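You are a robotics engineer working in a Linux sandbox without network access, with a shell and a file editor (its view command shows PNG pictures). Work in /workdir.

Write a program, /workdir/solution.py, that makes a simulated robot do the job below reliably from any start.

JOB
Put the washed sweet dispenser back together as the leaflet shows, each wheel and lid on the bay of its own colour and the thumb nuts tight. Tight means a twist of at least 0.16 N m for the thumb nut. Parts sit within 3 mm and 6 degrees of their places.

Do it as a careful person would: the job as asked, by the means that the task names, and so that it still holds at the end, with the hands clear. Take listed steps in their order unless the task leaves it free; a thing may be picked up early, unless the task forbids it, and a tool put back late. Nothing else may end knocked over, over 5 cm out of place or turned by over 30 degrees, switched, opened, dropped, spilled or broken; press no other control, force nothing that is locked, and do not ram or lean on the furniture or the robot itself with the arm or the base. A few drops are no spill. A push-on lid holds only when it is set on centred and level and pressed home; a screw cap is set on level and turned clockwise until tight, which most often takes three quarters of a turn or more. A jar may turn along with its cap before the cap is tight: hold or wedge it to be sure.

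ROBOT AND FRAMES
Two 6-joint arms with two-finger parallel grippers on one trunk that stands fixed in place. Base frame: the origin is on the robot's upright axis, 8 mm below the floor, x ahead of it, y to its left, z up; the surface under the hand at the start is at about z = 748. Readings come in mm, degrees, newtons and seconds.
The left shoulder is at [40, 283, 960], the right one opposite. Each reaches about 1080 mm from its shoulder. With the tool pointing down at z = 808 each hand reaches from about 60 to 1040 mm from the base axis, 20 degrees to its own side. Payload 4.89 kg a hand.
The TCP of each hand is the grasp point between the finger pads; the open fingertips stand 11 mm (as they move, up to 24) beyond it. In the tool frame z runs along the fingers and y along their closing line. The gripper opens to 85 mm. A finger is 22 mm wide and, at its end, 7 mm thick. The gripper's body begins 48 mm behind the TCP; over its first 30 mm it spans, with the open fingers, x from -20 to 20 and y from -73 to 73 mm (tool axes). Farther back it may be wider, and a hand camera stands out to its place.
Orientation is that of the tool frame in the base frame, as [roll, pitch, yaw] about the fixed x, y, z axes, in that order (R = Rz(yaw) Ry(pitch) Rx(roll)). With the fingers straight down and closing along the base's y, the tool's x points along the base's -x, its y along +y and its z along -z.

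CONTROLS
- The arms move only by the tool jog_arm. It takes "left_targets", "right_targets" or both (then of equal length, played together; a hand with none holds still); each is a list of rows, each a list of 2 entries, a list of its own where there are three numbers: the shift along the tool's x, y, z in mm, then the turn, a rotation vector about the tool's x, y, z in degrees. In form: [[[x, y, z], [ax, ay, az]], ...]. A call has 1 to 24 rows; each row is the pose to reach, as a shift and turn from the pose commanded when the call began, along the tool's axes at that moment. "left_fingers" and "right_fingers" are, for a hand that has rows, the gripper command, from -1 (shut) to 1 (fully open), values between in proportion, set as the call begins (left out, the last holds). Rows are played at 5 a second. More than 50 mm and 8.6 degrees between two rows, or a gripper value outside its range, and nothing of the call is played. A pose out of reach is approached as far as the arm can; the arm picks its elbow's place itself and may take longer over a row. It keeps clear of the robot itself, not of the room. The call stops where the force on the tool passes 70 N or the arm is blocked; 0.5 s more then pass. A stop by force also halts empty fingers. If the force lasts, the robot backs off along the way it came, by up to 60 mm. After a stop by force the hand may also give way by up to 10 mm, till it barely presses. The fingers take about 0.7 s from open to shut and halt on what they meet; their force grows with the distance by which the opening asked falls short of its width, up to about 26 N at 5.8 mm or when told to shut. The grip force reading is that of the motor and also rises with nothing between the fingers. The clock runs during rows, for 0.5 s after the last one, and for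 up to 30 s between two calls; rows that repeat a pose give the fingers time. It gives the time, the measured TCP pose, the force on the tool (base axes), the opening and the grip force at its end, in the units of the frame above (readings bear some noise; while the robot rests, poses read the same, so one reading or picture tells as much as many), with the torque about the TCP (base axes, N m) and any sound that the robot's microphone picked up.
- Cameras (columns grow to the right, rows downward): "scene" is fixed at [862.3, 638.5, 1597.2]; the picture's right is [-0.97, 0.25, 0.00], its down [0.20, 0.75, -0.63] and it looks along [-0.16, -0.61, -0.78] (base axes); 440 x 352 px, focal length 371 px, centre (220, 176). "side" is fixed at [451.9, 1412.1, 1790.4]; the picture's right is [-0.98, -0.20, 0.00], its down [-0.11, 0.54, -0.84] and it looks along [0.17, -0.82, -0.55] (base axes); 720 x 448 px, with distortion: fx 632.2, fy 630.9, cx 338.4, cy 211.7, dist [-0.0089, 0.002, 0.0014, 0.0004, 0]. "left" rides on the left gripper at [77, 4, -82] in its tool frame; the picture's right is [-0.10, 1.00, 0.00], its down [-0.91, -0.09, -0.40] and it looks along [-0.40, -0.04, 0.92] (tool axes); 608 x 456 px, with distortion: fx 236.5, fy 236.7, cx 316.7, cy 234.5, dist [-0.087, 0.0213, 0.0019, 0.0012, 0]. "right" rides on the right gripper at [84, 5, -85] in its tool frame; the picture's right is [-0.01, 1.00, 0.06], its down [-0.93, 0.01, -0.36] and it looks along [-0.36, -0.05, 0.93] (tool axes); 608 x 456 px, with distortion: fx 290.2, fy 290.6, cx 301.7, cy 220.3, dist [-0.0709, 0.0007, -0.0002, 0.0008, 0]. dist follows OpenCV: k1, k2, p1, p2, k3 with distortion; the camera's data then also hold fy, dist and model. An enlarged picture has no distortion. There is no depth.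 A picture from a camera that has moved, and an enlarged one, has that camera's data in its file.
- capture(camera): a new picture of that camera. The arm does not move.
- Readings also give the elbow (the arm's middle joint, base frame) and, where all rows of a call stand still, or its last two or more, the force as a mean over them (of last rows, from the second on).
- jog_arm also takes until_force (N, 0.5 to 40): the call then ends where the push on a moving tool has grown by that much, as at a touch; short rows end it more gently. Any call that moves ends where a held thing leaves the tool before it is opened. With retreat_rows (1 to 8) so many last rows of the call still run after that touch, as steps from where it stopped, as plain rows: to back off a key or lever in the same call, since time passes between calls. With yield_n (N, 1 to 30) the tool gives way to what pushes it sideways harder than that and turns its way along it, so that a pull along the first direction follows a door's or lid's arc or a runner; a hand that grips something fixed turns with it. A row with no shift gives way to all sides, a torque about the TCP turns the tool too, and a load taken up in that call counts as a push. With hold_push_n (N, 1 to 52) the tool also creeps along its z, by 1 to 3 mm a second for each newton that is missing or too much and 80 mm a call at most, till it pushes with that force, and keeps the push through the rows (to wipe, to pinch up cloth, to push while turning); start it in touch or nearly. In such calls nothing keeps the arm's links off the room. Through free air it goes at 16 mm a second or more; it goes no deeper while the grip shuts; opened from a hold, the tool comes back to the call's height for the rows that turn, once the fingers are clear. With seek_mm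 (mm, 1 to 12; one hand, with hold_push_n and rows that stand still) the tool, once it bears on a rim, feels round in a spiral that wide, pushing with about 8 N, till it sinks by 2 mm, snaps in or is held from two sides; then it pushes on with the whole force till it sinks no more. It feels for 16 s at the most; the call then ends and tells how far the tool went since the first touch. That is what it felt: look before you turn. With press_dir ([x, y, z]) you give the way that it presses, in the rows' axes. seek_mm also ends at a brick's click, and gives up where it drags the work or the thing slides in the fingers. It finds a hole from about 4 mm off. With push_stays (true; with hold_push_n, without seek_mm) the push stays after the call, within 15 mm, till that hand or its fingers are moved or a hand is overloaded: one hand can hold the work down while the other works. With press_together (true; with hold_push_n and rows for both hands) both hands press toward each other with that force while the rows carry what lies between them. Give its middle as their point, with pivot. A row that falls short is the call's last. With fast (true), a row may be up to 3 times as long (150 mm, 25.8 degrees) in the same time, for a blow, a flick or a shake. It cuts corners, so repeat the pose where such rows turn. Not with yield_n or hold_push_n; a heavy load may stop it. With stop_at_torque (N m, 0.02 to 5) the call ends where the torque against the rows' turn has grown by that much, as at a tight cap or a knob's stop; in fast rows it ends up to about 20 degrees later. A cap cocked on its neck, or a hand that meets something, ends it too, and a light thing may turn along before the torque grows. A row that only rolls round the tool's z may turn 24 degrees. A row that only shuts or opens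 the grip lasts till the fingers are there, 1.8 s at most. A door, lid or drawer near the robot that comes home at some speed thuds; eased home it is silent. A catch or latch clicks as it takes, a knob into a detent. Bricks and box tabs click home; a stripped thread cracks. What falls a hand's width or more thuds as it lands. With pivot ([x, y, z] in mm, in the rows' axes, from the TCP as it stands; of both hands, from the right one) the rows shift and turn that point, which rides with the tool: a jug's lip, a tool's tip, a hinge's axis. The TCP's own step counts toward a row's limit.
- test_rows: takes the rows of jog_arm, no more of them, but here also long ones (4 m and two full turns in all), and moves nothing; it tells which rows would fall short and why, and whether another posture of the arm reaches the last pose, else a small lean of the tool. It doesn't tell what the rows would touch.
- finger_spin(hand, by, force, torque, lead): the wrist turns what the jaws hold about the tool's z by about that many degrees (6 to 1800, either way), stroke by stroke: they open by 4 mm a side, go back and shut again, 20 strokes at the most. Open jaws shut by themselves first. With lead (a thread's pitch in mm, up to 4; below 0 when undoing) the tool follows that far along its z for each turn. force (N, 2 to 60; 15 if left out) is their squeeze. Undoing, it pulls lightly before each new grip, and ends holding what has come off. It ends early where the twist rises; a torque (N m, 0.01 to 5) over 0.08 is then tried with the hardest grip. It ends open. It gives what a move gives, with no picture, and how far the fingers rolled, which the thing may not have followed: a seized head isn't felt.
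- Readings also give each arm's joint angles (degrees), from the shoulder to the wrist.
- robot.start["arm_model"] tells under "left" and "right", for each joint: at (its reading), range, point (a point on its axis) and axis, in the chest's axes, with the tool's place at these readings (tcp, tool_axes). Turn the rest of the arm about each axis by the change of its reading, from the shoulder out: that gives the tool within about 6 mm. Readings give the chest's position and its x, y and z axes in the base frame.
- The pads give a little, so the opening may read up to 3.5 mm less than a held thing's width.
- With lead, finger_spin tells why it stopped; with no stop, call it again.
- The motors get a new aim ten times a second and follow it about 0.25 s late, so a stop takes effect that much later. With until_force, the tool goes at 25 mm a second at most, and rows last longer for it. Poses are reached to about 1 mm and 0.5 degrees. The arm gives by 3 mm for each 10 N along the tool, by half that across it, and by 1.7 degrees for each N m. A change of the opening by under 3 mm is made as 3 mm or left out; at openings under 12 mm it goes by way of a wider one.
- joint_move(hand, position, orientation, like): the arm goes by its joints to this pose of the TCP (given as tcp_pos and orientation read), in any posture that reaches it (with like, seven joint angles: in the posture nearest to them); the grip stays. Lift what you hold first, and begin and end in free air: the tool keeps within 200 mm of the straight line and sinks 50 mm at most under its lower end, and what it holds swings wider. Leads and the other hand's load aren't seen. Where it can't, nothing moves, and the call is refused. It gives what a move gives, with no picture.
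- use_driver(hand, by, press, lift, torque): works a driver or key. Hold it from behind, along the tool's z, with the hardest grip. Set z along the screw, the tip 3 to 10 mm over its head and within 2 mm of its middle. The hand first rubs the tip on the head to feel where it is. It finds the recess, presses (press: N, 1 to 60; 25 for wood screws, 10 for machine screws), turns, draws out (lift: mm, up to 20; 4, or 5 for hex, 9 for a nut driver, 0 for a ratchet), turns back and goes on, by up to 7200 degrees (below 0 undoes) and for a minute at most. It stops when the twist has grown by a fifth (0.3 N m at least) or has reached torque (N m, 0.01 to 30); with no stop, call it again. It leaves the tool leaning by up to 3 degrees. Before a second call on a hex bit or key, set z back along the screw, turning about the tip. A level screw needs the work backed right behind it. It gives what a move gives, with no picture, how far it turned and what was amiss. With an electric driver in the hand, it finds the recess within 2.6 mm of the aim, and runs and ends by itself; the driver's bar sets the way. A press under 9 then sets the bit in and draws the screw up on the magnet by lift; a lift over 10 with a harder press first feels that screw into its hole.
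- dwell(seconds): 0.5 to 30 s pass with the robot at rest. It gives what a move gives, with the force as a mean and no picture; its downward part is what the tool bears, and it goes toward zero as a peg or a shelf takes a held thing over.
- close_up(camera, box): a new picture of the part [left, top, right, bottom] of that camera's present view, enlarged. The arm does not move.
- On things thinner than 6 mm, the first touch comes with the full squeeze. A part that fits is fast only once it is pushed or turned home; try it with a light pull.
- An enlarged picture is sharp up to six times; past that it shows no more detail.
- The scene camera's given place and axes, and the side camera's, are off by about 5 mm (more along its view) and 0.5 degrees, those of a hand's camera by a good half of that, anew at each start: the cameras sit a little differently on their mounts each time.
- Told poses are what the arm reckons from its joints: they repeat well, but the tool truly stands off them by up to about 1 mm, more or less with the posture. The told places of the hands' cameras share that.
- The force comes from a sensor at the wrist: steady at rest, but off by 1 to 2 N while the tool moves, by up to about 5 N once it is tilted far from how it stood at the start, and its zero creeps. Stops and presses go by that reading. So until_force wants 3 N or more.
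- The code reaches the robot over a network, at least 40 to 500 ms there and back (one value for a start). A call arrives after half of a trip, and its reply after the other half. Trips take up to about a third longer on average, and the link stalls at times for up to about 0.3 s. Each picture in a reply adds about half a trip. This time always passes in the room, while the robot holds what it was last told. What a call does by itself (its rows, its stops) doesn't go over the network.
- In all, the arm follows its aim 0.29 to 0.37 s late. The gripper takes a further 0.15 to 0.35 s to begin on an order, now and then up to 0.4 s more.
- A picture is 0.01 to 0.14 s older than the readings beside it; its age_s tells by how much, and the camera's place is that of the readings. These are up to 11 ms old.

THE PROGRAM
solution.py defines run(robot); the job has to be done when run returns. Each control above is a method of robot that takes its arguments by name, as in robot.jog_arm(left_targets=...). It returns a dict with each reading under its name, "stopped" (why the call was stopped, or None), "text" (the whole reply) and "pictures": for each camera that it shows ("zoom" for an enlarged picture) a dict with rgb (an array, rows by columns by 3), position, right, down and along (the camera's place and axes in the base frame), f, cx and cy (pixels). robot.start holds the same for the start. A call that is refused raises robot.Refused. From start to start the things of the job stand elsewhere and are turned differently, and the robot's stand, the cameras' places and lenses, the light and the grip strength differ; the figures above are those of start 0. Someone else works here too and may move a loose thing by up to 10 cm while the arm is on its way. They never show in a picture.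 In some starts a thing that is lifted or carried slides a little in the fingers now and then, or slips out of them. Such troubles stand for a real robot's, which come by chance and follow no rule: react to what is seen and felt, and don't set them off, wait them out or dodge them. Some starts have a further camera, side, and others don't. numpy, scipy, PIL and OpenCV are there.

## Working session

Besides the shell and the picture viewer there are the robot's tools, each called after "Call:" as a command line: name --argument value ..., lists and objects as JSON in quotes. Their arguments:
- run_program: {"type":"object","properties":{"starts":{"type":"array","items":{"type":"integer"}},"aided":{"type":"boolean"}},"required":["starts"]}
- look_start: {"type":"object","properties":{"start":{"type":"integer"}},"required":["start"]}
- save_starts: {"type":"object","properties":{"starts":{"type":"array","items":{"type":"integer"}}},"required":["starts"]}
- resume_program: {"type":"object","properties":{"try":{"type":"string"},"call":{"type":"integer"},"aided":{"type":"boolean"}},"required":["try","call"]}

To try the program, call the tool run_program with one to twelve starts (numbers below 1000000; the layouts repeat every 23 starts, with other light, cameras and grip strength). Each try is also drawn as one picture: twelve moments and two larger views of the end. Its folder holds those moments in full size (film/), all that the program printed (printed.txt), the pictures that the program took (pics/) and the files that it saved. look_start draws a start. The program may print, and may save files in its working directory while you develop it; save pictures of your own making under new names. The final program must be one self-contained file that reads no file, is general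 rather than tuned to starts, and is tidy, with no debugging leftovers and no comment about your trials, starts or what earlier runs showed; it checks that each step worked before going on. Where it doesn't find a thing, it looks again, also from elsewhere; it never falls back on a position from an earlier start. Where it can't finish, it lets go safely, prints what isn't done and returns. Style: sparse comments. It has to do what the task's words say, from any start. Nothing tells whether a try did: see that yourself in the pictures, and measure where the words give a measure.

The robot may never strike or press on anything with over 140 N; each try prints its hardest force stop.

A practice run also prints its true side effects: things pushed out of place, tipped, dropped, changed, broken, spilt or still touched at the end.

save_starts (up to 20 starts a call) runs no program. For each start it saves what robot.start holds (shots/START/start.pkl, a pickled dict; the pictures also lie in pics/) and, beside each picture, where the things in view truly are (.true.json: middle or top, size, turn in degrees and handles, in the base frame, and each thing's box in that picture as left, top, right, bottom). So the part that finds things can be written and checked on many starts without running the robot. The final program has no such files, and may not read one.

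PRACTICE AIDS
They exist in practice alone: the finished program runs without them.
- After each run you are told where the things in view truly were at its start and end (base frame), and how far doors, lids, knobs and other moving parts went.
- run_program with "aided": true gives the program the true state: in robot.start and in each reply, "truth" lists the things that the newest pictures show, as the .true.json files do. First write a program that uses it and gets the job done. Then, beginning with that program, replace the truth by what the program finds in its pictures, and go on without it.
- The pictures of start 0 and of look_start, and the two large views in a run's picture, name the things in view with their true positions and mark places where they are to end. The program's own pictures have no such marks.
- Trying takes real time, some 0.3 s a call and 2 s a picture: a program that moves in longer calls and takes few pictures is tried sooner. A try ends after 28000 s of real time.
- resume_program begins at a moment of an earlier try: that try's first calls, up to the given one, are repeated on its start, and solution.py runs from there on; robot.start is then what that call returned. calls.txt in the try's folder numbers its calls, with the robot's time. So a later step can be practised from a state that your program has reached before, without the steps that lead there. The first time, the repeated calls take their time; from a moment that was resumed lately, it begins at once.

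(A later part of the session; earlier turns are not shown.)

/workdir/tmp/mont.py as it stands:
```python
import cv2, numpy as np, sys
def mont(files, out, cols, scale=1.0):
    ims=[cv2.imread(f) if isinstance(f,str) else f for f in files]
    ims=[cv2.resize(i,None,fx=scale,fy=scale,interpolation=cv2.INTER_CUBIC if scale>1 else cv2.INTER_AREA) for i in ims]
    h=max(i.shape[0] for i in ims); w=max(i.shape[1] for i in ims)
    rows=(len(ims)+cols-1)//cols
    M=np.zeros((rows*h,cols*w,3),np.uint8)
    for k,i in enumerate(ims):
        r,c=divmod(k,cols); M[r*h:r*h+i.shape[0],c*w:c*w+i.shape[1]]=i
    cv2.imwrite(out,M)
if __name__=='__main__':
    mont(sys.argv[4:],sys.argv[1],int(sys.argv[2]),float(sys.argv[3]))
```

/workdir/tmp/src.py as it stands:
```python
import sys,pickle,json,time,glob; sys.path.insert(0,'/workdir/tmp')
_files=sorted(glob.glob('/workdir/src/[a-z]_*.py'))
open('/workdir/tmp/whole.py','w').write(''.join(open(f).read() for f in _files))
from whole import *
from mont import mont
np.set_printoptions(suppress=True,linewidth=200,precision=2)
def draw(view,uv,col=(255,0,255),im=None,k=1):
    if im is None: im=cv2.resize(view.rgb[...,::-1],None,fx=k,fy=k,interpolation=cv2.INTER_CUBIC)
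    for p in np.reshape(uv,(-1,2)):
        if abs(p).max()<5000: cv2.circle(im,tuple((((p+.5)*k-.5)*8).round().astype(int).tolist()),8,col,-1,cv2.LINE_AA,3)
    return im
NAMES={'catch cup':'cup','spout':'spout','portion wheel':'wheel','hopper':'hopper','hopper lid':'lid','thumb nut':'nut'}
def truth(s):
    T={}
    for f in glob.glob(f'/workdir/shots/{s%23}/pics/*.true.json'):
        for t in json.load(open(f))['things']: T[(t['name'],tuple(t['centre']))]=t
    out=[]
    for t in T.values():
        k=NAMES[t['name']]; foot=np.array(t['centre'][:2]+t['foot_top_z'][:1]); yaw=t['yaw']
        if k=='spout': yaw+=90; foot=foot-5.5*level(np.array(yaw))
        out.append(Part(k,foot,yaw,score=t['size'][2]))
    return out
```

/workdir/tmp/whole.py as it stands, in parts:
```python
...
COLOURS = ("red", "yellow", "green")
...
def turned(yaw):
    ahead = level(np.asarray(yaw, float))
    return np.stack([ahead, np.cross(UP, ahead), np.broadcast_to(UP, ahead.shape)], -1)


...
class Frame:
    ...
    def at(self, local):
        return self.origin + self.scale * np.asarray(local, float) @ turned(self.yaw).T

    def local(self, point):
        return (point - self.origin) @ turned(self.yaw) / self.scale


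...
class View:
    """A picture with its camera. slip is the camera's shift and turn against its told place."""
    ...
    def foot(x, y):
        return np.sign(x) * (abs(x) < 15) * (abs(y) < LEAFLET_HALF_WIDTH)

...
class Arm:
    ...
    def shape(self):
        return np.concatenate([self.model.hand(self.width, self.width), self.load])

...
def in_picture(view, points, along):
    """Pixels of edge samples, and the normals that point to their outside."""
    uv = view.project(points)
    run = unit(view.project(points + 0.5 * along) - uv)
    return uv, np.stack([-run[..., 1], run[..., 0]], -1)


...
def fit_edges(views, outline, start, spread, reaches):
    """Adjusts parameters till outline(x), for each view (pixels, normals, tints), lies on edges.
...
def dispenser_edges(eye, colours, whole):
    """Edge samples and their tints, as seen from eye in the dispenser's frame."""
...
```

Call:
run_program --starts '[0,1,2,3,4,5,7,9,10,11,13,17]'

```text
start 0: the program ran to its end; ended at 104 s after 56 calls; force stops 0; side effects: none; picture: runs/008_start0/film.png
truly, at the start (base frame, mm): catch cup middle [637.0, -151.0, 766.0], turned 17.0 degrees; spout middle [918.0, -112.0, 765.0], turned 17.0 degrees; portion wheel middle [916.0, -313.0, 758.0], turned 168.0 degrees; hopper middle [976.0, -8.0, 793.0], turned -56.0 degrees; hopper lid middle [630.0, -1.0, 760.0], turned -58.0 degrees; catch cup middle [903.0, 249.0, 766.0], turned 23.0 degrees; spout middle [660.0, 170.0, 765.0], turned -165.0 degrees; portion wheel middle [847.0, 167.0, 758.0], turned -92.0 degrees; hopper middle [911.0, -189.0, 793.0], turned 139.0 degrees; hopper lid middle [779.0, -233.0, 760.0], turned -115.0 degrees; catch cup middle [651.0, 91.0, 766.0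], turned 9.0 degrees; spout middle [637.0, -78.0, 765.0], turned -139.0 degrees; portion wheel middle [696.0, 296.0, 758.0], turned -34.0 degrees; hopper middle [1007.0, 203.0, 793.0], turned 78.0 degrees; hopper lid middle [679.0, -273.0, 760.0], turned 142.0 degrees; thumb nut middle [793.0, 292.0, 757.0], turned -29.0 degrees
truly, at the end (base frame, mm): catch cup middle [637.0, -151.0, 766.0], turned 17.0 degrees; spout middle [918.0, -112.0, 765.0], turned 17.0 degrees; portion wheel middle [916.0, -313.0, 758.0], turned 168.0 degrees; hopper middle [976.0, -8.0, 793.0], turned -56.0 degrees; hopper lid middle [630.0, -1.0, 760.0], turned -58.0 degrees; catch cup middle [903.0, 249.0, 766.0], turned 23.0 degrees; spout middle [660.0, 170.0, 765.0], turned -165.0 degrees; portion wheel middle [847.0, 167.0, 758.0], turned -92.0 degrees; hopper middle [911.0, -189.0, 793.0], turned 139.0 degrees; hopper lid middle [779.0, -233.0, 760.0], turned -115.0 degrees; catch cup middle [651.0, 91.0, 766.0], turned 9.0 degrees; spout middle [637.0, -78.0, 765.0], turned -139.0 degrees; portion wheel middle [696.0, 296.0, 758.0], turned -34.0 degrees; hopper middle [1007.0, 203.0, 793.0], turned 78.0 degrees; hopper lid middle [679.0, -273.0, 760.0], turned 142.0 degrees; thumb nut middle [793.0, 292.0, 757.0], turned -29.0 degrees
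right Frame(origin=array([756.2411587 , -16.5064368 , 752.26672004]), yaw=np.float64(349.55418514829773), scale=np.float64(0.992355797789737)) [ 2.13  0.82  2.05  0.09  0.03 -0.09] 0.77
cpu 1.6017555
left Frame(origin=array([756.31008249, -16.53554252, 752.46391512]), yaw=np.float64(349.56609602211245), scale=np.float64(0.9900566767485977)) [-0.85  0.94  9.43 -0.12 -0.16  0.06] 0.81
cpu 1.125128411

start 1: the program ran to its end; ended at 104 s after 56 calls; force stops 0; side effects: none; picture: runs/008_start1/film.png
truly, at the start (base frame, mm): catch cup middle [653.0, -382.0, 761.0], turned -59.0 degrees; spout middle [999.0, -354.0, 760.0], turned 164.0 degrees; portion wheel middle [748.0, -364.0, 753.0], turned 112.0 degrees; hopper middle [899.0, -356.0, 787.0], turned 3.0 degrees; hopper lid middle [897.0, -257.0, 755.0], turned -163.0 degrees; catch cup middle [612.0, -117.0, 761.0], turned 4.0 degrees; spout middle [695.0, -72.0, 760.0], turned 169.0 degrees; portion wheel middle [962.0, -206.0, 753.0], turned 79.0 degrees; hopper middle [455.0, -352.0, 787.0], turned -28.0 degrees; hopper lid middle [415.0, -199.0, 755.0], turned 126.0 degrees; catch cup middle [750.0, -117.0, 761.0], turned -30.0 degrees; spout middle [560.0, -70.0, 760.0], turned 168.0 degrees; portion wheel middle [876.0, -142.0, 753.0], turned 71.0 degrees; hopper middle [1003.0, -99.0, 787.0], turned 61.0 degrees; hopper lid middle [504.0, -198.0, 755.0], turned 95.0 degrees; thumb nut middle [610.0, -36.0, 752.0], turned 4.0 degrees
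truly, at the end (base frame, mm): catch cup middle [653.0, -382.0, 761.0], turned -59.0 degrees; spout middle [999.0, -354.0, 760.0], turned 164.0 degrees; portion wheel middle [748.0, -364.0, 753.0], turned 112.0 degrees; hopper middle [899.0, -356.0, 787.0], turned 3.0 degrees; hopper lid middle [897.0, -257.0, 755.0], turned -163.0 degrees; catch cup middle [612.0, -117.0, 761.0], turned 4.0 degrees; spout middle [695.0, -72.0, 760.0], turned 169.0 degrees; portion wheel middle [962.0, -206.0, 753.0], turned 79.0 degrees; hopper middle [455.0, -352.0, 787.0], turned -28.0 degrees; hopper lid middle [415.0, -199.0, 755.0], turned 126.0 degrees; catch cup middle [750.0, -117.0, 761.0], turned -30.0 degrees; spout middle [560.0, -70.0, 760.0], turned 168.0 degrees; portion wheel middle [876.0, -142.0, 753.0], turned 71.0 degrees; hopper middle [1003.0, -99.0, 787.0], turned 61.0 degrees; hopper lid middle [504.0, -198.0, 755.0], turned 95.0 degrees; thumb nut middle [610.0, -36.0, 752.0], turned 4.0 degrees
right Frame(origin=array([ 688.77629854, -187.68944763,  748.00675067]), yaw=np.float64(269.9251279368038), scale=np.float64(0.9493295742944927)) [ 3.64  0.01 -6.16  0.19  0.16  0.01] 0.8
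cpu 1.806552704
left Frame(origin=array([ 688.75183558, -186.61858044,  747.81819135]), yaw=np.float64(270.04438451794994), scale=np.float64(0.9496126427948095)) [-0.41  1.38  1.11 -0.05 -0.27  0.08] 0.82
cpu 1.0605606460000003

start 2: the program ran to its end; ended at 111 s after 56 calls; force stops 0; side effects: none; picture: runs/008_start2/film.png
truly, at the start (base frame, mm): catch cup middle [386.0, -6.0, 760.0], turned 76.0 degrees; spout middle [744.0, 92.0, 758.0], turned -154.0 degrees; portion wheel middle [846.0, 106.0, 751.0], turned -167.0 degrees; hopper middle [828.0, -204.0, 787.0], turned 55.0 degrees; hopper lid middle [815.0, -82.0, 754.0], turned 128.0 degrees; catch cup middle [835.0, 24.0, 760.0], turned 176.0 degrees; spout middle [429.0, -235.0, 758.0], turned -13.0 degrees; portion wheel middle [403.0, -117.0, 751.0], turned -7.0 degrees; hopper middle [715.0, -248.0, 787.0], turned -69.0 degrees; hopper lid middle [928.0, -1.0, 754.0], turned -49.0 degrees; catch cup middle [650.0, 67.0, 760.0], turned 68.0 degrees; spout middle [352.0, -200.0, 758.0], turned 4.0 degrees; portion wheel middle [614.0, -239.0, 751.0], turned -125.0 degrees; hopper middle [972.0, -128.0, 787.0], turned 56.0 degrees; hopper lid middle [551.0, 63.0, 754.0], turned 14.0 degrees; thumb nut middle [763.0, 40.0, 750.0], turned 64.0 degrees
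truly, at the end (base frame, mm): catch cup middle [386.0, -6.0, 760.0], turned 76.0 degrees; spout middle [744.0, 92.0, 758.0], turned -154.0 degrees; portion wheel middle [846.0, 106.0, 751.0], turned -167.0 degrees; hopper middle [828.0, -204.0, 787.0], turned 55.0 degrees; hopper lid middle [815.0, -82.0, 754.0], turned 128.0 degrees; catch cup middle [835.0, 24.0, 760.0], turned 176.0 degrees; spout middle [429.0, -235.0, 758.0], turned -13.0 degrees; portion wheel middle [403.0, -117.0, 751.0], turned -7.0 degrees; hopper middle [715.0, -248.0, 787.0], turned -69.0 degrees; hopper lid middle [928.0, -1.0, 754.0], turned -49.0 degrees; catch cup middle [650.0, 67.0, 760.0], turned 68.0 degrees; spout middle [352.0, -200.0, 758.0], turned 4.0 degrees; portion wheel middle [614.0, -239.0, 751.0], turned -125.0 degrees; hopper middle [972.0, -128.0, 787.0], turned 56.0 degrees; hopper lid middle [551.0, 63.0, 754.0], turned 14.0 degrees; thumb nut middle [763.0, 40.0, 750.0], turned 64.0 degrees
right Frame(origin=array([605.77237978, -57.78353752, 744.93784544]), yaw=np.float64(280.13263577865104), scale=np.float64(1.000922661745221)) [1.06 2.66 5.08 0.13 0.24 0.06] 0.77
cpu 2.3720229269999997
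left Frame(origin=array([605.82379682, -57.19061528, 746.05086073]), yaw=np.float64(280.0454689988385), scale=np.float64(1.002248419126709)) [ 4.23 -1.04 -3.31 -0.1  -0.14 -0.04] 0.74
cpu 1.2034269400000004

start 3: the program ran to its end; ended at 115 s after 58 calls; force stops 0; side effects: none; picture: runs/008_start3/film.png
truly, at the start (base frame, mm): catch cup middle [445.0, -558.0, 752.0], turned -44.0 degrees; spout middle [590.0, -733.0, 751.0], turned 134.0 degrees; portion wheel middle [502.0, -656.0, 744.0], turned 132.0 degrees; hopper middle [804.0, -543.0, 778.0], turned 39.0 degrees; hopper lid middle [619.0, -199.0, 746.0], turned 123.0 degrees; catch cup middle [907.0, -395.0, 752.0], turned 102.0 degrees; spout middle [566.0, -341.0, 751.0], turned -121.0 degrees; portion wheel middle [550.0, -590.0, 744.0], turned -29.0 degrees; hopper middle [691.0, -600.0, 778.0], turned -107.0 degrees; hopper lid middle [598.0, -272.0, 746.0], turned -174.0 degrees; catch cup middle [702.0, -707.0, 752.0], turned 120.0 degrees; spout middle [511.0, -334.0, 751.0], turned -114.0 degrees; portion wheel middle [695.0, -115.0, 744.0], turned -135.0 degrees; hopper middle [956.0, -278.0, 778.0], turned -127.0 degrees; hopper lid middle [787.0, -145.0, 746.0], turned 129.0 degrees; thumb nut middle [882.0, -275.0, 743.0], turned 161.0 degrees
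truly, at the end (base frame, mm): catch cup middle [445.0, -558.0, 752.0], turned -44.0 degrees; spout middle [590.0, -733.0, 751.0], turned 134.0 degrees; portion wheel middle [502.0, -656.0, 744.0], turned 132.0 degrees; hopper middle [804.0, -543.0, 778.0], turned 39.0 degrees; hopper lid middle [619.0, -199.0, 746.0], turned 123.0 degrees; catch cup middle [907.0, -395.0, 752.0], turned 102.0 degrees; spout middle [566.0, -341.0, 751.0], turned -121.0 degrees; portion wheel middle [550.0, -590.0, 744.0], turned -29.0 degrees; hopper middle [691.0, -600.0, 778.0], turned -107.0 degrees; hopper lid middle [598.0, -272.0, 746.0], turned -174.0 degrees; catch cup middle [702.0, -707.0, 752.0], turned 120.0 degrees; spout middle [511.0, -334.0, 751.0], turned -114.0 degrees; portion wheel middle [695.0, -115.0, 744.0], turned -135.0 degrees; hopper middle [956.0, -278.0, 778.0], turned -127.0 degrees; hopper lid middle [787.0, -145.0, 746.0], turned 129.0 degrees; thumb nut middle [882.0, -275.0, 743.0], turned 161.0 degrees
right Frame(origin=array([ 648.5563267 , -391.98534012,  738.34237385]), yaw=np.float64(318.91148097645913), scale=np.float64(0.9539147251088551)) [-1.54 -2.93  4.47  0.16  0.21 -0.02] 0.8
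cpu 1.895729553
left Frame(origin=array([ 647.75227843, -391.5537777 ,  738.22564123]), yaw=np.float64(318.9924444213189), scale=np.float64(0.9547981789571651)) [-1.63  0.11 -6.38 -0.28  0.13  0.01] 0.84
cpu 1.7353526620000004

start 4: the program ran to its end; ended at 116 s after 55 calls; force stops 0; side effects: none; picture: runs/008_start4/film.png
truly, at the start (base frame, mm): catch cup middle [750.0, -312.0, 764.0], turned 49.0 degrees; spout middle [723.0, 132.0, 763.0], turned -134.0 degrees; portion wheel middle [653.0, -192.0, 756.0], turned -24.0 degrees; hopper middle [1041.0, -23.0, 789.0], turned -125.0 degrees; hopper lid middle [621.0, -107.0, 758.0], turned 131.0 degrees; catch cup middle [894.0, 316.0, 764.0], turned -50.0 degrees; spout middle [706.0, 79.0, 763.0], turned -157.0 degrees; portion wheel middle [798.0, 211.0, 756.0], turned 172.0 degrees; hopper middle [823.0, -226.0, 789.0], turned -141.0 degrees; hopper lid middle [532.0, -129.0, 758.0], turned 127.0 degrees; catch cup middle [605.0, -16.0, 764.0], turned 107.0 degrees; spout middle [658.0, 44.0, 763.0], turned -141.0 degrees; portion wheel middle [881.0, 190.0, 756.0], turned 115.0 degrees; hopper middle [1010.0, 203.0, 789.0], turned -148.0 degrees; hopper lid middle [957.0, 117.0, 758.0], turned -116.0 degrees; thumb nut middle [584.0, -274.0, 755.0], turned -175.0 degrees
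truly, at the end (base frame, mm): catch cup middle [750.0, -312.0, 764.0], turned 49.0 degrees; spout middle [723.0, 132.0, 763.0], turned -134.0 degrees; portion wheel middle [653.0, -192.0, 756.0], turned -24.0 degrees; hopper middle [1041.0, -23.0, 789.0], turned -125.0 degrees; hopper lid middle [621.0, -107.0, 758.0], turned 131.0 degrees; catch cup middle [894.0, 316.0, 764.0], turned -50.0 degrees; spout middle [706.0, 79.0, 763.0], turned -157.0 degrees; portion wheel middle [798.0, 211.0, 756.0], turned 172.0 degrees; hopper middle [823.0, -226.0, 789.0], turned -141.0 degrees; hopper lid middle [532.0, -129.0, 758.0], turned 127.0 degrees; catch cup middle [605.0, -16.0, 764.0], turned 107.0 degrees; spout middle [658.0, 44.0, 763.0], turned -141.0 degrees; portion wheel middle [881.0, 190.0, 756.0], turned 115.0 degrees; hopper middle [1010.0, 203.0, 789.0], turned -148.0 degrees; hopper lid middle [957.0, 117.0, 758.0], turned -116.0 degrees; thumb nut middle [584.0, -274.0, 755.0], turned -175.0 degrees
right Frame(origin=array([775.32190834,  -3.67483025, 750.67666616]), yaw=np.float64(332.37723889330744), scale=np.float64(0.9188907924057933)) [ 2.74 -0.17 -1.42 -0.01 -0.06 -0.29] 0.81
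cpu 1.5506611909999999
left Frame(origin=array([774.99905174,  -4.47293665, 749.87083636]), yaw=np.float64(332.31810676045194), scale=np.float64(0.9202883438164156)) [-1.44  1.26 -1.96 -0.28 -0.01  0.04] 0.86
cpu 2.498198395

start 5: the program ran to its end; ended at 107 s after 56 calls; force stops 0; side effects: none; picture: runs/008_start5/film.png
truly, at the start (base frame, mm): catch cup middle [546.0, -302.0, 751.0], turned 110.0 degrees; spout middle [711.0, 144.0, 750.0], turned -152.0 degrees; portion wheel middle [729.0, -200.0, 743.0], turned -140.0 degrees; hopper middle [951.0, -109.0, 776.0], turned 64.0 degrees; hopper lid middle [660.0, 106.0, 745.0], turned 53.0 degrees; catch cup middle [1077.0, -173.0, 751.0], turned 149.0 degrees; spout middle [857.0, 88.0, 750.0], turned 101.0 degrees; portion wheel middle [775.0, 144.0, 743.0], turned -136.0 degrees; hopper middle [795.0, -171.0, 776.0], turned 51.0 degrees; hopper lid middle [432.0, -99.0, 745.0], turned -8.0 degrees; catch cup middle [500.0, -87.0, 751.0], turned 26.0 degrees; spout middle [591.0, 82.0, 750.0], turned -131.0 degrees; portion wheel middle [580.0, -217.0, 743.0], turned -13.0 degrees; hopper middle [988.0, 44.0, 776.0], turned 100.0 degrees; hopper lid middle [497.0, -201.0, 745.0], turned 115.0 degrees; thumb nut middle [913.0, 33.0, 742.0], turned -163.0 degrees
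truly, at the end (base frame, mm): catch cup middle [546.0, -302.0, 751.0], turned 110.0 degrees; spout middle [711.0, 144.0, 750.0], turned -152.0 degrees; portion wheel middle [729.0, -200.0, 743.0], turned -140.0 degrees; hopper middle [951.0, -109.0, 776.0], turned 64.0 degrees; hopper lid middle [660.0, 106.0, 745.0], turned 53.0 degrees; catch cup middle [1077.0, -173.0, 751.0], turned 149.0 degrees; spout middle [857.0, 88.0, 750.0], turned 101.0 degrees; portion wheel middle [775.0, 144.0, 743.0], turned -136.0 degrees; hopper middle [795.0, -171.0, 776.0], turned 51.0 degrees; hopper lid middle [432.0, -99.0, 745.0], turned -8.0 degrees; catch cup middle [500.0, -87.0, 751.0], turned 26.0 degrees; spout middle [591.0, 82.0, 750.0], turned -131.0 degrees; portion wheel middle [580.0, -217.0, 743.0], turned -13.0 degrees; hopper middle [988.0, 44.0, 776.0], turned 100.0 degrees; hopper lid middle [497.0, -201.0, 745.0], turned 115.0 degrees; thumb nut middle [913.0, 33.0, 742.0], turned -163.0 degrees
right Frame(origin=array([700.69274918,  -8.94359539, 738.71592983]), yaw=np.float64(296.93924143828536), scale=np.float64(0.9098483381238447)) [ 0.5  -1.01 -2.73 -0.1   0.05 -0.13] 0.8
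cpu 1.6958976540000001
left Frame(origin=array([700.42513046,  -9.43796773, 737.9411124 ]), yaw=np.float64(297.025182152717), scale=np.float64(0.9103522716093196)) [-2.05  1.72 -6.7  -0.07  0.09 -0.21] 0.82
cpu 1.174937716

start 7: the program ran to its end; ended at 124 s after 56 calls; force stops 0; side effects: none; picture: runs/008_start7/film.png
truly, at the start (base frame, mm): catch cup middle [697.0, -806.0, 752.0], turned -47.0 degrees; spout middle [556.0, -291.0, 750.0], turned -125.0 degrees; portion wheel middle [764.0, -553.0, 743.0], turned -65.0 degrees; hopper middle [852.0, -371.0, 779.0], turned 123.0 degrees; hopper lid middle [745.0, -268.0, 745.0], turned 174.0 degrees; catch cup middle [829.0, -169.0, 752.0], turned -87.0 degrees; spout middle [519.0, -362.0, 750.0], turned -112.0 degrees; portion wheel middle [614.0, -196.0, 743.0], turned -17.0 degrees; hopper middle [619.0, -654.0, 779.0], turned -154.0 degrees; hopper lid middle [424.0, -534.0, 745.0], turned 168.0 degrees; catch cup middle [471.0, -651.0, 752.0], turned 129.0 degrees; spout middle [479.0, -412.0, 750.0], turned -93.0 degrees; portion wheel middle [757.0, -108.0, 743.0], turned 99.0 degrees; hopper middle [889.0, -285.0, 779.0], turned 126.0 degrees; hopper lid middle [528.0, -702.0, 745.0], turned -134.0 degrees; thumb nut middle [660.0, -114.0, 742.0], turned 73.0 degrees
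truly, at the end (base frame, mm): catch cup middle [697.0, -806.0, 752.0], turned -47.0 degrees; spout middle [556.0, -291.0, 750.0], turned -125.0 degrees; portion wheel middle [764.0, -553.0, 743.0], turned -65.0 degrees; hopper middle [852.0, -371.0, 779.0], turned 123.0 degrees; hopper lid middle [745.0, -268.0, 745.0], turned 174.0 degrees; catch cup middle [829.0, -169.0, 752.0], turned -87.0 degrees; spout middle [519.0, -362.0, 750.0], turned -112.0 degrees; portion wheel middle [614.0, -196.0, 743.0], turned -17.0 degrees; hopper middle [619.0, -654.0, 779.0], turned -154.0 degrees; hopper lid middle [424.0, -534.0, 745.0], turned 168.0 degrees; catch cup middle [471.0, -651.0, 752.0], turned 129.0 degrees; spout middle [479.0, -412.0, 750.0], turned -93.0 degrees; portion wheel middle [757.0, -108.0, 743.0], turned 99.0 degrees; hopper middle [889.0, -285.0, 779.0], turned 126.0 degrees; hopper lid middle [528.0, -702.0, 745.0], turned -134.0 degrees; thumb nut middle [660.0, -114.0, 742.0], turned 73.0 degrees
right Frame(origin=array([ 610.09344521, -427.92466165,  737.16456375]), yaw=np.float64(342.4453754681353), scale=np.float64(1.0018122435357004)) [ 0.05  0.75 -8.3   0.36 -0.03 -0.04] 0.72
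cpu 2.058607992
left Frame(origin=array([ 611.15918095, -427.43171835,  738.09348173]), yaw=np.float64(342.5209250118067), scale=np.float64(1.0038156870072645)) [-1.16  2.93  3.26 -0.08  0.05  0.34] 0.86
cpu 1.0479671870000002

start 9: the program ran to its end; ended at 108 s after 55 calls; force stops 0; side effects: none; picture: runs/008_start9/film.png
truly, at the start (base frame, mm): catch cup middle [863.0, -190.0, 760.0], turned 9.0 degrees; spout middle [633.0, -119.0, 759.0], turned 61.0 degrees; portion wheel middle [944.0, 110.0, 752.0], turned -44.0 degrees; hopper middle [633.0, 278.0, 787.0], turned 99.0 degrees; hopper lid middle [933.0, 239.0, 754.0], turned -112.0 degrees; catch cup middle [722.0, -99.0, 760.0], turned -162.0 degrees; spout middle [635.0, 132.0, 759.0], turned -58.0 degrees; portion wheel middle [800.0, 497.0, 752.0], turned 8.0 degrees; hopper middle [979.0, -49.0, 787.0], turned -180.0 degrees; hopper lid middle [901.0, 361.0, 754.0], turned -165.0 degrees; catch cup middle [614.0, 196.0, 760.0], turned -12.0 degrees; spout middle [637.0, 63.0, 759.0], turned -84.0 degrees; portion wheel middle [807.0, -53.0, 752.0], turned -143.0 degrees; hopper middle [622.0, 407.0, 787.0], turned -5.0 degrees; hopper lid middle [979.0, -165.0, 754.0], turned 174.0 degrees; thumb nut middle [779.0, 429.0, 751.0], turned -133.0 degrees
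truly, at the end (base frame, mm): catch cup middle [863.0, -190.0, 760.0], turned 9.0 degrees; spout middle [633.0, -119.0, 759.0], turned 61.0 degrees; portion wheel middle [944.0, 110.0, 752.0], turned -44.0 degrees; hopper middle [633.0, 278.0, 787.0], turned 99.0 degrees; hopper lid middle [933.0, 239.0, 754.0], turned -112.0 degrees; catch cup middle [722.0, -99.0, 760.0], turned -162.0 degrees; spout middle [635.0, 132.0, 759.0], turned -58.0 degrees; portion wheel middle [800.0, 497.0, 752.0], turned 8.0 degrees; hopper middle [979.0, -49.0, 787.0], turned -180.0 degrees; hopper lid middle [901.0, 361.0, 754.0], turned -165.0 degrees; catch cup middle [614.0, 196.0, 760.0], turned -12.0 degrees; spout middle [637.0, 63.0, 759.0], turned -84.0 degrees; portion wheel middle [807.0, -53.0, 752.0], turned -143.0 degrees; hopper middle [622.0, 407.0, 787.0], turned -5.0 degrees; hopper lid middle [979.0, -165.0, 754.0], turned 174.0 degrees; thumb nut middle [779.0, 429.0, 751.0], turned -133.0 degrees
left Frame(origin=array([759.59194054, 123.84245758, 746.50133744]), yaw=np.float64(7.028586372911452), scale=np.float64(0.9687816251016245)) [ 2.63 -0.19  4.65 -0.09 -0.09 -0.17] 0.84
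cpu 1.7147664860000003
right Frame(origin=array([760.05792965, 123.76967523, 746.70398638]), yaw=np.float64(7.000933230545029), scale=np.float64(0.9699287053962121)) [ 0.39  0.54  0.6   0.22 -0.08  0.27] 0.79
cpu 1.149318789

start 10: the program ran to its end; ended at 110 s after 56 calls; force stops 0; side effects: none; picture: runs/008_start10/film.png
truly, at the start (base frame, mm): catch cup middle [631.0, -141.0, 758.0], turned 38.0 degrees; spout middle [692.0, 178.0, 757.0], turned -157.0 degrees; portion wheel middle [938.0, 156.0, 750.0], turned 34.0 degrees; hopper middle [982.0, -151.0, 783.0], turned -169.0 degrees; hopper lid middle [409.0, 105.0, 752.0], turned 18.0 degrees; catch cup middle [836.0, -148.0, 758.0], turned -92.0 degrees; spout middle [656.0, 142.0, 757.0], turned -163.0 degrees; portion wheel middle [867.0, 49.0, 750.0], turned 120.0 degrees; hopper middle [496.0, -111.0, 783.0], turned 164.0 degrees; hopper lid middle [492.0, 136.0, 752.0], turned 27.0 degrees; catch cup middle [564.0, 118.0, 758.0], turned 158.0 degrees; spout middle [352.0, -79.0, 757.0], turned 14.0 degrees; portion wheel middle [726.0, -147.0, 750.0], turned -143.0 degrees; hopper middle [916.0, -95.0, 783.0], turned 101.0 degrees; hopper lid middle [442.0, -320.0, 752.0], turned 18.0 degrees; thumb nut middle [877.0, 224.0, 749.0], turned -49.0 degrees
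truly, at the end (base frame, mm): catch cup middle [631.0, -141.0, 758.0], turned 38.0 degrees; spout middle [692.0, 178.0, 757.0], turned -157.0 degrees; portion wheel middle [938.0, 156.0, 750.0], turned 34.0 degrees; hopper middle [982.0, -151.0, 783.0], turned -169.0 degrees; hopper lid middle [409.0, 105.0, 752.0], turned 18.0 degrees; catch cup middle [836.0, -148.0, 758.0], turned -92.0 degrees; spout middle [656.0, 142.0, 757.0], turned -163.0 degrees; portion wheel middle [867.0, 49.0, 750.0], turned 120.0 degrees; hopper middle [496.0, -111.0, 783.0], turned 164.0 degrees; hopper lid middle [492.0, 136.0, 752.0], turned 27.0 degrees; catch cup middle [564.0, 118.0, 758.0], turned 158.0 degrees; spout middle [352.0, -79.0, 757.0], turned 14.0 degrees; portion wheel middle [726.0, -147.0, 750.0], turned -143.0 degrees; hopper middle [916.0, -95.0, 783.0], turned 101.0 degrees; hopper lid middle [442.0, -320.0, 752.0], turned 18.0 degrees; thumb nut middle [877.0, 224.0, 749.0], turned -49.0 degrees
right Frame(origin=array([655.25661276,  37.41866617, 745.42760957]), yaw=np.float64(283.4432954489736), scale=np.float64(0.9167776946786749)) [-0.95  2.7   5.97  0.22  0.16 -0.09] 0.81
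cpu 1.6984231490000001
left Frame(origin=array([655.75783586,  37.35436287, 745.29831942]), yaw=np.float64(283.4489444492032), scale=np.float64(0.9162183463865172)) [-0.08  1.37  4.36 -0.31  0.09 -0.06] 0.8
cpu 2.111475183

start 11: the program ran to its end; ended at 128 s after 56 calls; force stops 0; side effects: none; picture: runs/008_start11/film.png
truly, at the start (base frame, mm): catch cup middle [679.0, -128.0, 751.0], turned -158.0 degrees; spout middle [881.0, -151.0, 750.0], turned 150.0 degrees; portion wheel middle [684.0, 419.0, 743.0], turned -134.0 degrees; hopper middle [943.0, 172.0, 775.0], turned -148.0 degrees; hopper lid middle [603.0, 241.0, 746.0], turned 70.0 degrees; catch cup middle [574.0, 406.0, 751.0], turned 92.0 degrees; spout middle [633.0, 130.0, 750.0], turned -72.0 degrees; portion wheel middle [671.0, 325.0, 743.0], turned -169.0 degrees; hopper middle [871.0, 343.0, 775.0], turned -179.0 degrees; hopper lid middle [839.0, -31.0, 746.0], turned -174.0 degrees; catch cup middle [651.0, 199.0, 751.0], turned 39.0 degrees; spout middle [628.0, -4.0, 750.0], turned -73.0 degrees; portion wheel middle [916.0, -4.0, 743.0], turned 5.0 degrees; hopper middle [836.0, 452.0, 775.0], turned -147.0 degrees; hopper lid middle [1061.0, -97.0, 746.0], turned 126.0 degrees; thumb nut middle [586.0, 153.0, 742.0], turned 151.0 degrees
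truly, at the end (base frame, mm): catch cup middle [679.0, -128.0, 751.0], turned -158.0 degrees; spout middle [881.0, -151.0, 750.0], turned 150.0 degrees; portion wheel middle [684.0, 419.0, 743.0], turned -134.0 degrees; hopper middle [943.0, 172.0, 775.0], turned -148.0 degrees; hopper lid middle [603.0, 241.0, 746.0], turned 70.0 degrees; catch cup middle [574.0, 406.0, 751.0], turned 92.0 degrees; spout middle [633.0, 130.0, 750.0], turned -72.0 degrees; portion wheel middle [671.0, 325.0, 743.0], turned -169.0 degrees; hopper middle [871.0, 343.0, 775.0], turned -179.0 degrees; hopper lid middle [839.0, -31.0, 746.0], turned -174.0 degrees; catch cup middle [651.0, 199.0, 751.0], turned 39.0 degrees; spout middle [628.0, -4.0, 750.0], turned -73.0 degrees; portion wheel middle [916.0, -4.0, 743.0], turned 5.0 degrees; hopper middle [836.0, 452.0, 775.0], turned -147.0 degrees; hopper lid middle [1061.0, -97.0, 746.0], turned 126.0 degrees; thumb nut middle [586.0, 153.0, 742.0], turned 151.0 degrees
left Frame(origin=array([745.85800338, 164.33533394, 738.77596609]), yaw=np.float64(342.71736792250795), scale=np.float64(0.8800330974891613)) [-1.89 -0.55 -7.59 -0.31  0.03  0.2 ] 0.83
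cpu 1.639349013
right Frame(origin=array([746.05284802, 163.98567367, 738.72816089]), yaw=np.float64(342.65877477189963), scale=np.float64(0.8796095406347093)) [-0.97  0.17  1.09 -0.26  0.03  0.13] 0.78
cpu 1.053049654

start 13: the program ran to its end; ended at 127 s after 55 calls; force stops 0; side effects: none; picture: runs/008_start13/film.png
truly, at the start (base frame, mm): catch cup middle [622.0, -286.0, 759.0], turned 64.0 degrees; spout middle [439.0, -195.0, 758.0], turned -27.0 degrees; portion wheel middle [506.0, -203.0, 751.0], turned 107.0 degrees; hopper middle [1018.0, 102.0, 784.0], turned 178.0 degrees; hopper lid middle [530.0, -309.0, 753.0], turned 6.0 degrees; catch cup middle [758.0, -234.0, 759.0], turned 117.0 degrees; spout middle [707.0, 46.0, 758.0], turned -154.0 degrees; portion wheel middle [961.0, -168.0, 751.0], turned 29.0 degrees; hopper middle [545.0, -31.0, 784.0], turned 70.0 degrees; hopper lid middle [864.0, -269.0, 753.0], turned 117.0 degrees; catch cup middle [759.0, 17.0, 759.0], turned -96.0 degrees; spout middle [664.0, -20.0, 758.0], turned -167.0 degrees; portion wheel middle [458.0, -19.0, 751.0], turned 169.0 degrees; hopper middle [1076.0, -320.0, 784.0], turned -154.0 degrees; hopper lid middle [912.0, -72.0, 753.0], turned -164.0 degrees; thumb nut middle [865.0, 75.0, 750.0], turned -33.0 degrees
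truly, at the end (base frame, mm): catch cup middle [622.0, -286.0, 759.0], turned 64.0 degrees; spout middle [439.0, -195.0, 758.0], turned -27.0 degrees; portion wheel middle [506.0, -203.0, 751.0], turned 107.0 degrees; hopper middle [1018.0, 102.0, 784.0], turned 178.0 degrees; hopper lid middle [530.0, -309.0, 753.0], turned 6.0 degrees; catch cup middle [758.0, -234.0, 759.0], turned 117.0 degrees; spout middle [707.0, 46.0, 758.0], turned -154.0 degrees; portion wheel middle [961.0, -168.0, 751.0], turned 29.0 degrees; hopper middle [545.0, -31.0, 784.0], turned 70.0 degrees; hopper lid middle [864.0, -269.0, 753.0], turned 117.0 degrees; catch cup middle [759.0, 17.0, 759.0], turned -96.0 degrees; spout middle [664.0, -20.0, 758.0], turned -167.0 degrees; portion wheel middle [458.0, -19.0, 751.0], turned 169.0 degrees; hopper middle [1076.0, -320.0, 784.0], turned -154.0 degrees; hopper lid middle [912.0, -72.0, 753.0], turned -164.0 degrees; thumb nut middle [865.0, 75.0, 750.0], turned -33.0 degrees
right Frame(origin=array([715.19691059, -89.66917768, 745.73153761]), yaw=np.float64(280.6284671383131), scale=np.float64(0.9256010314423286)) [ 3.37  0.06 -0.9  -0.11 -0.15 -0.06] 0.82
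cpu 1.718725694
left Frame(origin=array([716.68406415, -89.14808494, 746.61480265]), yaw=np.float64(280.67026216029194), scale=np.float64(0.9255056915344009)) [-0.92 -1.31 -0.22 -0.25  0.03  0.07] 0.83
cpu 1.106509661

start 17: the program ran to its end; ended at 109 s after 56 calls; force stops 0; side effects: none; picture: runs/008_start17/film.png
truly, at the start (base frame, mm): catch cup middle [501.0, -339.0, 763.0], turned 1.0 degrees; spout middle [405.0, -44.0, 762.0], turned 117.0 degrees; portion wheel middle [566.0, -200.0, 755.0], turned 136.0 degrees; hopper middle [855.0, 0.0, 789.0], turned 172.0 degrees; hopper lid middle [852.0, 209.0, 758.0], turned -177.0 degrees; catch cup middle [782.0, 327.0, 763.0], turned 107.0 degrees; spout middle [533.0, 160.0, 762.0], turned -126.0 degrees; portion wheel middle [775.0, 176.0, 755.0], turned -59.0 degrees; hopper middle [455.0, -198.0, 789.0], turned -159.0 degrees; hopper lid middle [342.0, -102.0, 758.0], turned 112.0 degrees; catch cup middle [257.0, 9.0, 763.0], turned -21.0 degrees; spout middle [473.0, 97.0, 762.0], turned -142.0 degrees; portion wheel middle [601.0, 196.0, 755.0], turned 136.0 degrees; hopper middle [1016.0, 56.0, 789.0], turned -75.0 degrees; hopper lid middle [457.0, -78.0, 758.0], turned 128.0 degrees; thumb nut middle [670.0, 304.0, 754.0], turned 59.0 degrees
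truly, at the end (base frame, mm): catch cup middle [501.0, -339.0, 763.0], turned 1.0 degrees; spout middle [405.0, -44.0, 762.0], turned 117.0 degrees; portion wheel middle [566.0, -200.0, 755.0], turned 136.0 degrees; hopper middle [855.0, 0.0, 789.0], turned 172.0 degrees; hopper lid middle [852.0, 209.0, 758.0], turned -177.0 degrees; catch cup middle [782.0, 327.0, 763.0], turned 107.0 degrees; spout middle [533.0, 160.0, 762.0], turned -126.0 degrees; portion wheel middle [775.0, 176.0, 755.0], turned -59.0 degrees; hopper middle [455.0, -198.0, 789.0], turned -159.0 degrees; hopper lid middle [342.0, -102.0, 758.0], turned 112.0 degrees; catch cup middle [257.0, 9.0, 763.0], turned -21.0 degrees; spout middle [473.0, 97.0, 762.0], turned -142.0 degrees; portion wheel middle [601.0, 196.0, 755.0], turned 136.0 degrees; hopper middle [1016.0, 56.0, 789.0], turned -75.0 degrees; hopper lid middle [457.0, -78.0, 758.0], turned 128.0 degrees; thumb nut middle [670.0, 304.0, 754.0], turned 59.0 degrees
right Frame(origin=array([592.12493325,  72.28028392, 748.98893865]), yaw=np.float64(309.01714069251653), scale=np.float64(0.949064410569712)) [ 0.39  1.47 -0.4  -0.    0.18  0.04] 0.86
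cpu 1.742144679
left Frame(origin=array([591.88510541,  72.28102283, 749.3871024 ]), yaw=np.float64(308.9583269802486), scale=np.float64(0.9479860712173834)) [-1.37 -1.61 -3.93  0.08 -0.03  0.1 ] 0.82
cpu 1.2307538610000002
```

```bash
cd /workdir && cat >> tmp/src.py <<'E'
def runlog(s,run='008'): return pickle.load(open(f'/workdir/runs/{run}_start{s}/log.pkl','rb'))
S12=[0,1,2,3,4,5,7,9,10,11,13,17]
E
cat > tmp/t.py <<'E'
from src import *
import whole
names=['RING_RADIUS','RING_TOP','BLOCK_FRONT','BLOCK_BACK','BLOCK_TOP','BLOCK_END','ROD_X','ROD_RADIUS']
g0=np.array([getattr(whole,n) for n in names]); G=[]
for s in S12:
    L=runlog(s); T=truth(s); tz=np.mean([p.foot[2] for p in T]); hs=np.mean([p.score for p in T if p.kind=='hopper'])/90
    for side in ('right','left'):
        V=[View(p,hidden=h) for p,h in L[side]['cal']]; o,y,sc=L[side]['base']
        x0=np.r_[o,y,sc,L[side]['slip'],g0]
        def outline(t):
            for n,v in zip(names,t[11:]): setattr(whole,n,v)
            fr=Frame(t[:3],t[3],t[4]); out=[]
            for v in V:
                (P,A),Tn=dispenser_edges(Frame(o,y,sc).local(v.origin),COLOURS,True)
                if P.shape[0]!=N: raise SystemExit('count')
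                out.append((*in_picture(View(v.picture,t[5:11]),fr.at(P),A@turned(fr.yaw).T),Tn))
            return out
        def polygon2(c,step,closed=True,_p=polygon): return _p(c,step*1.0123,closed)
        whole.polygon=polygon2
        for n,v in zip(names,g0): setattr(whole,n,v)
        N=dispenser_edges(np.array([-100,0,400.]),COLOURS,True)[0].shape[1]
        x,sh=fit_edges(V,outline,x0,np.r_[30,30,30,10,.1,4,4,6,.4,.4,.4,[3]*8],(3,2))
        G.append(np.r_[x[11:],(x[2]-tz)/x[4],100*x[4]/hs]); print(s,side,round(sh,2),G[-1])
print(names); print(np.median(G,0),np.std(G,0))
E
python3 tmp/t.py | tail -27
cat > tmp/t2.py <<'E'
from src import *
ims=[]
for s in (4,9):
    L=runlog(s)
    for p,h in L['survey'][1]:
        im=p['rgb'][...,::-1].copy(); im[h>0]=im[h>0]//2+np.uint8([0,0,100]); ims.append(im)
mont(ims,'tmp/a.png',3,1)
E
python3 tmp/t2.py
```

```text
count
```

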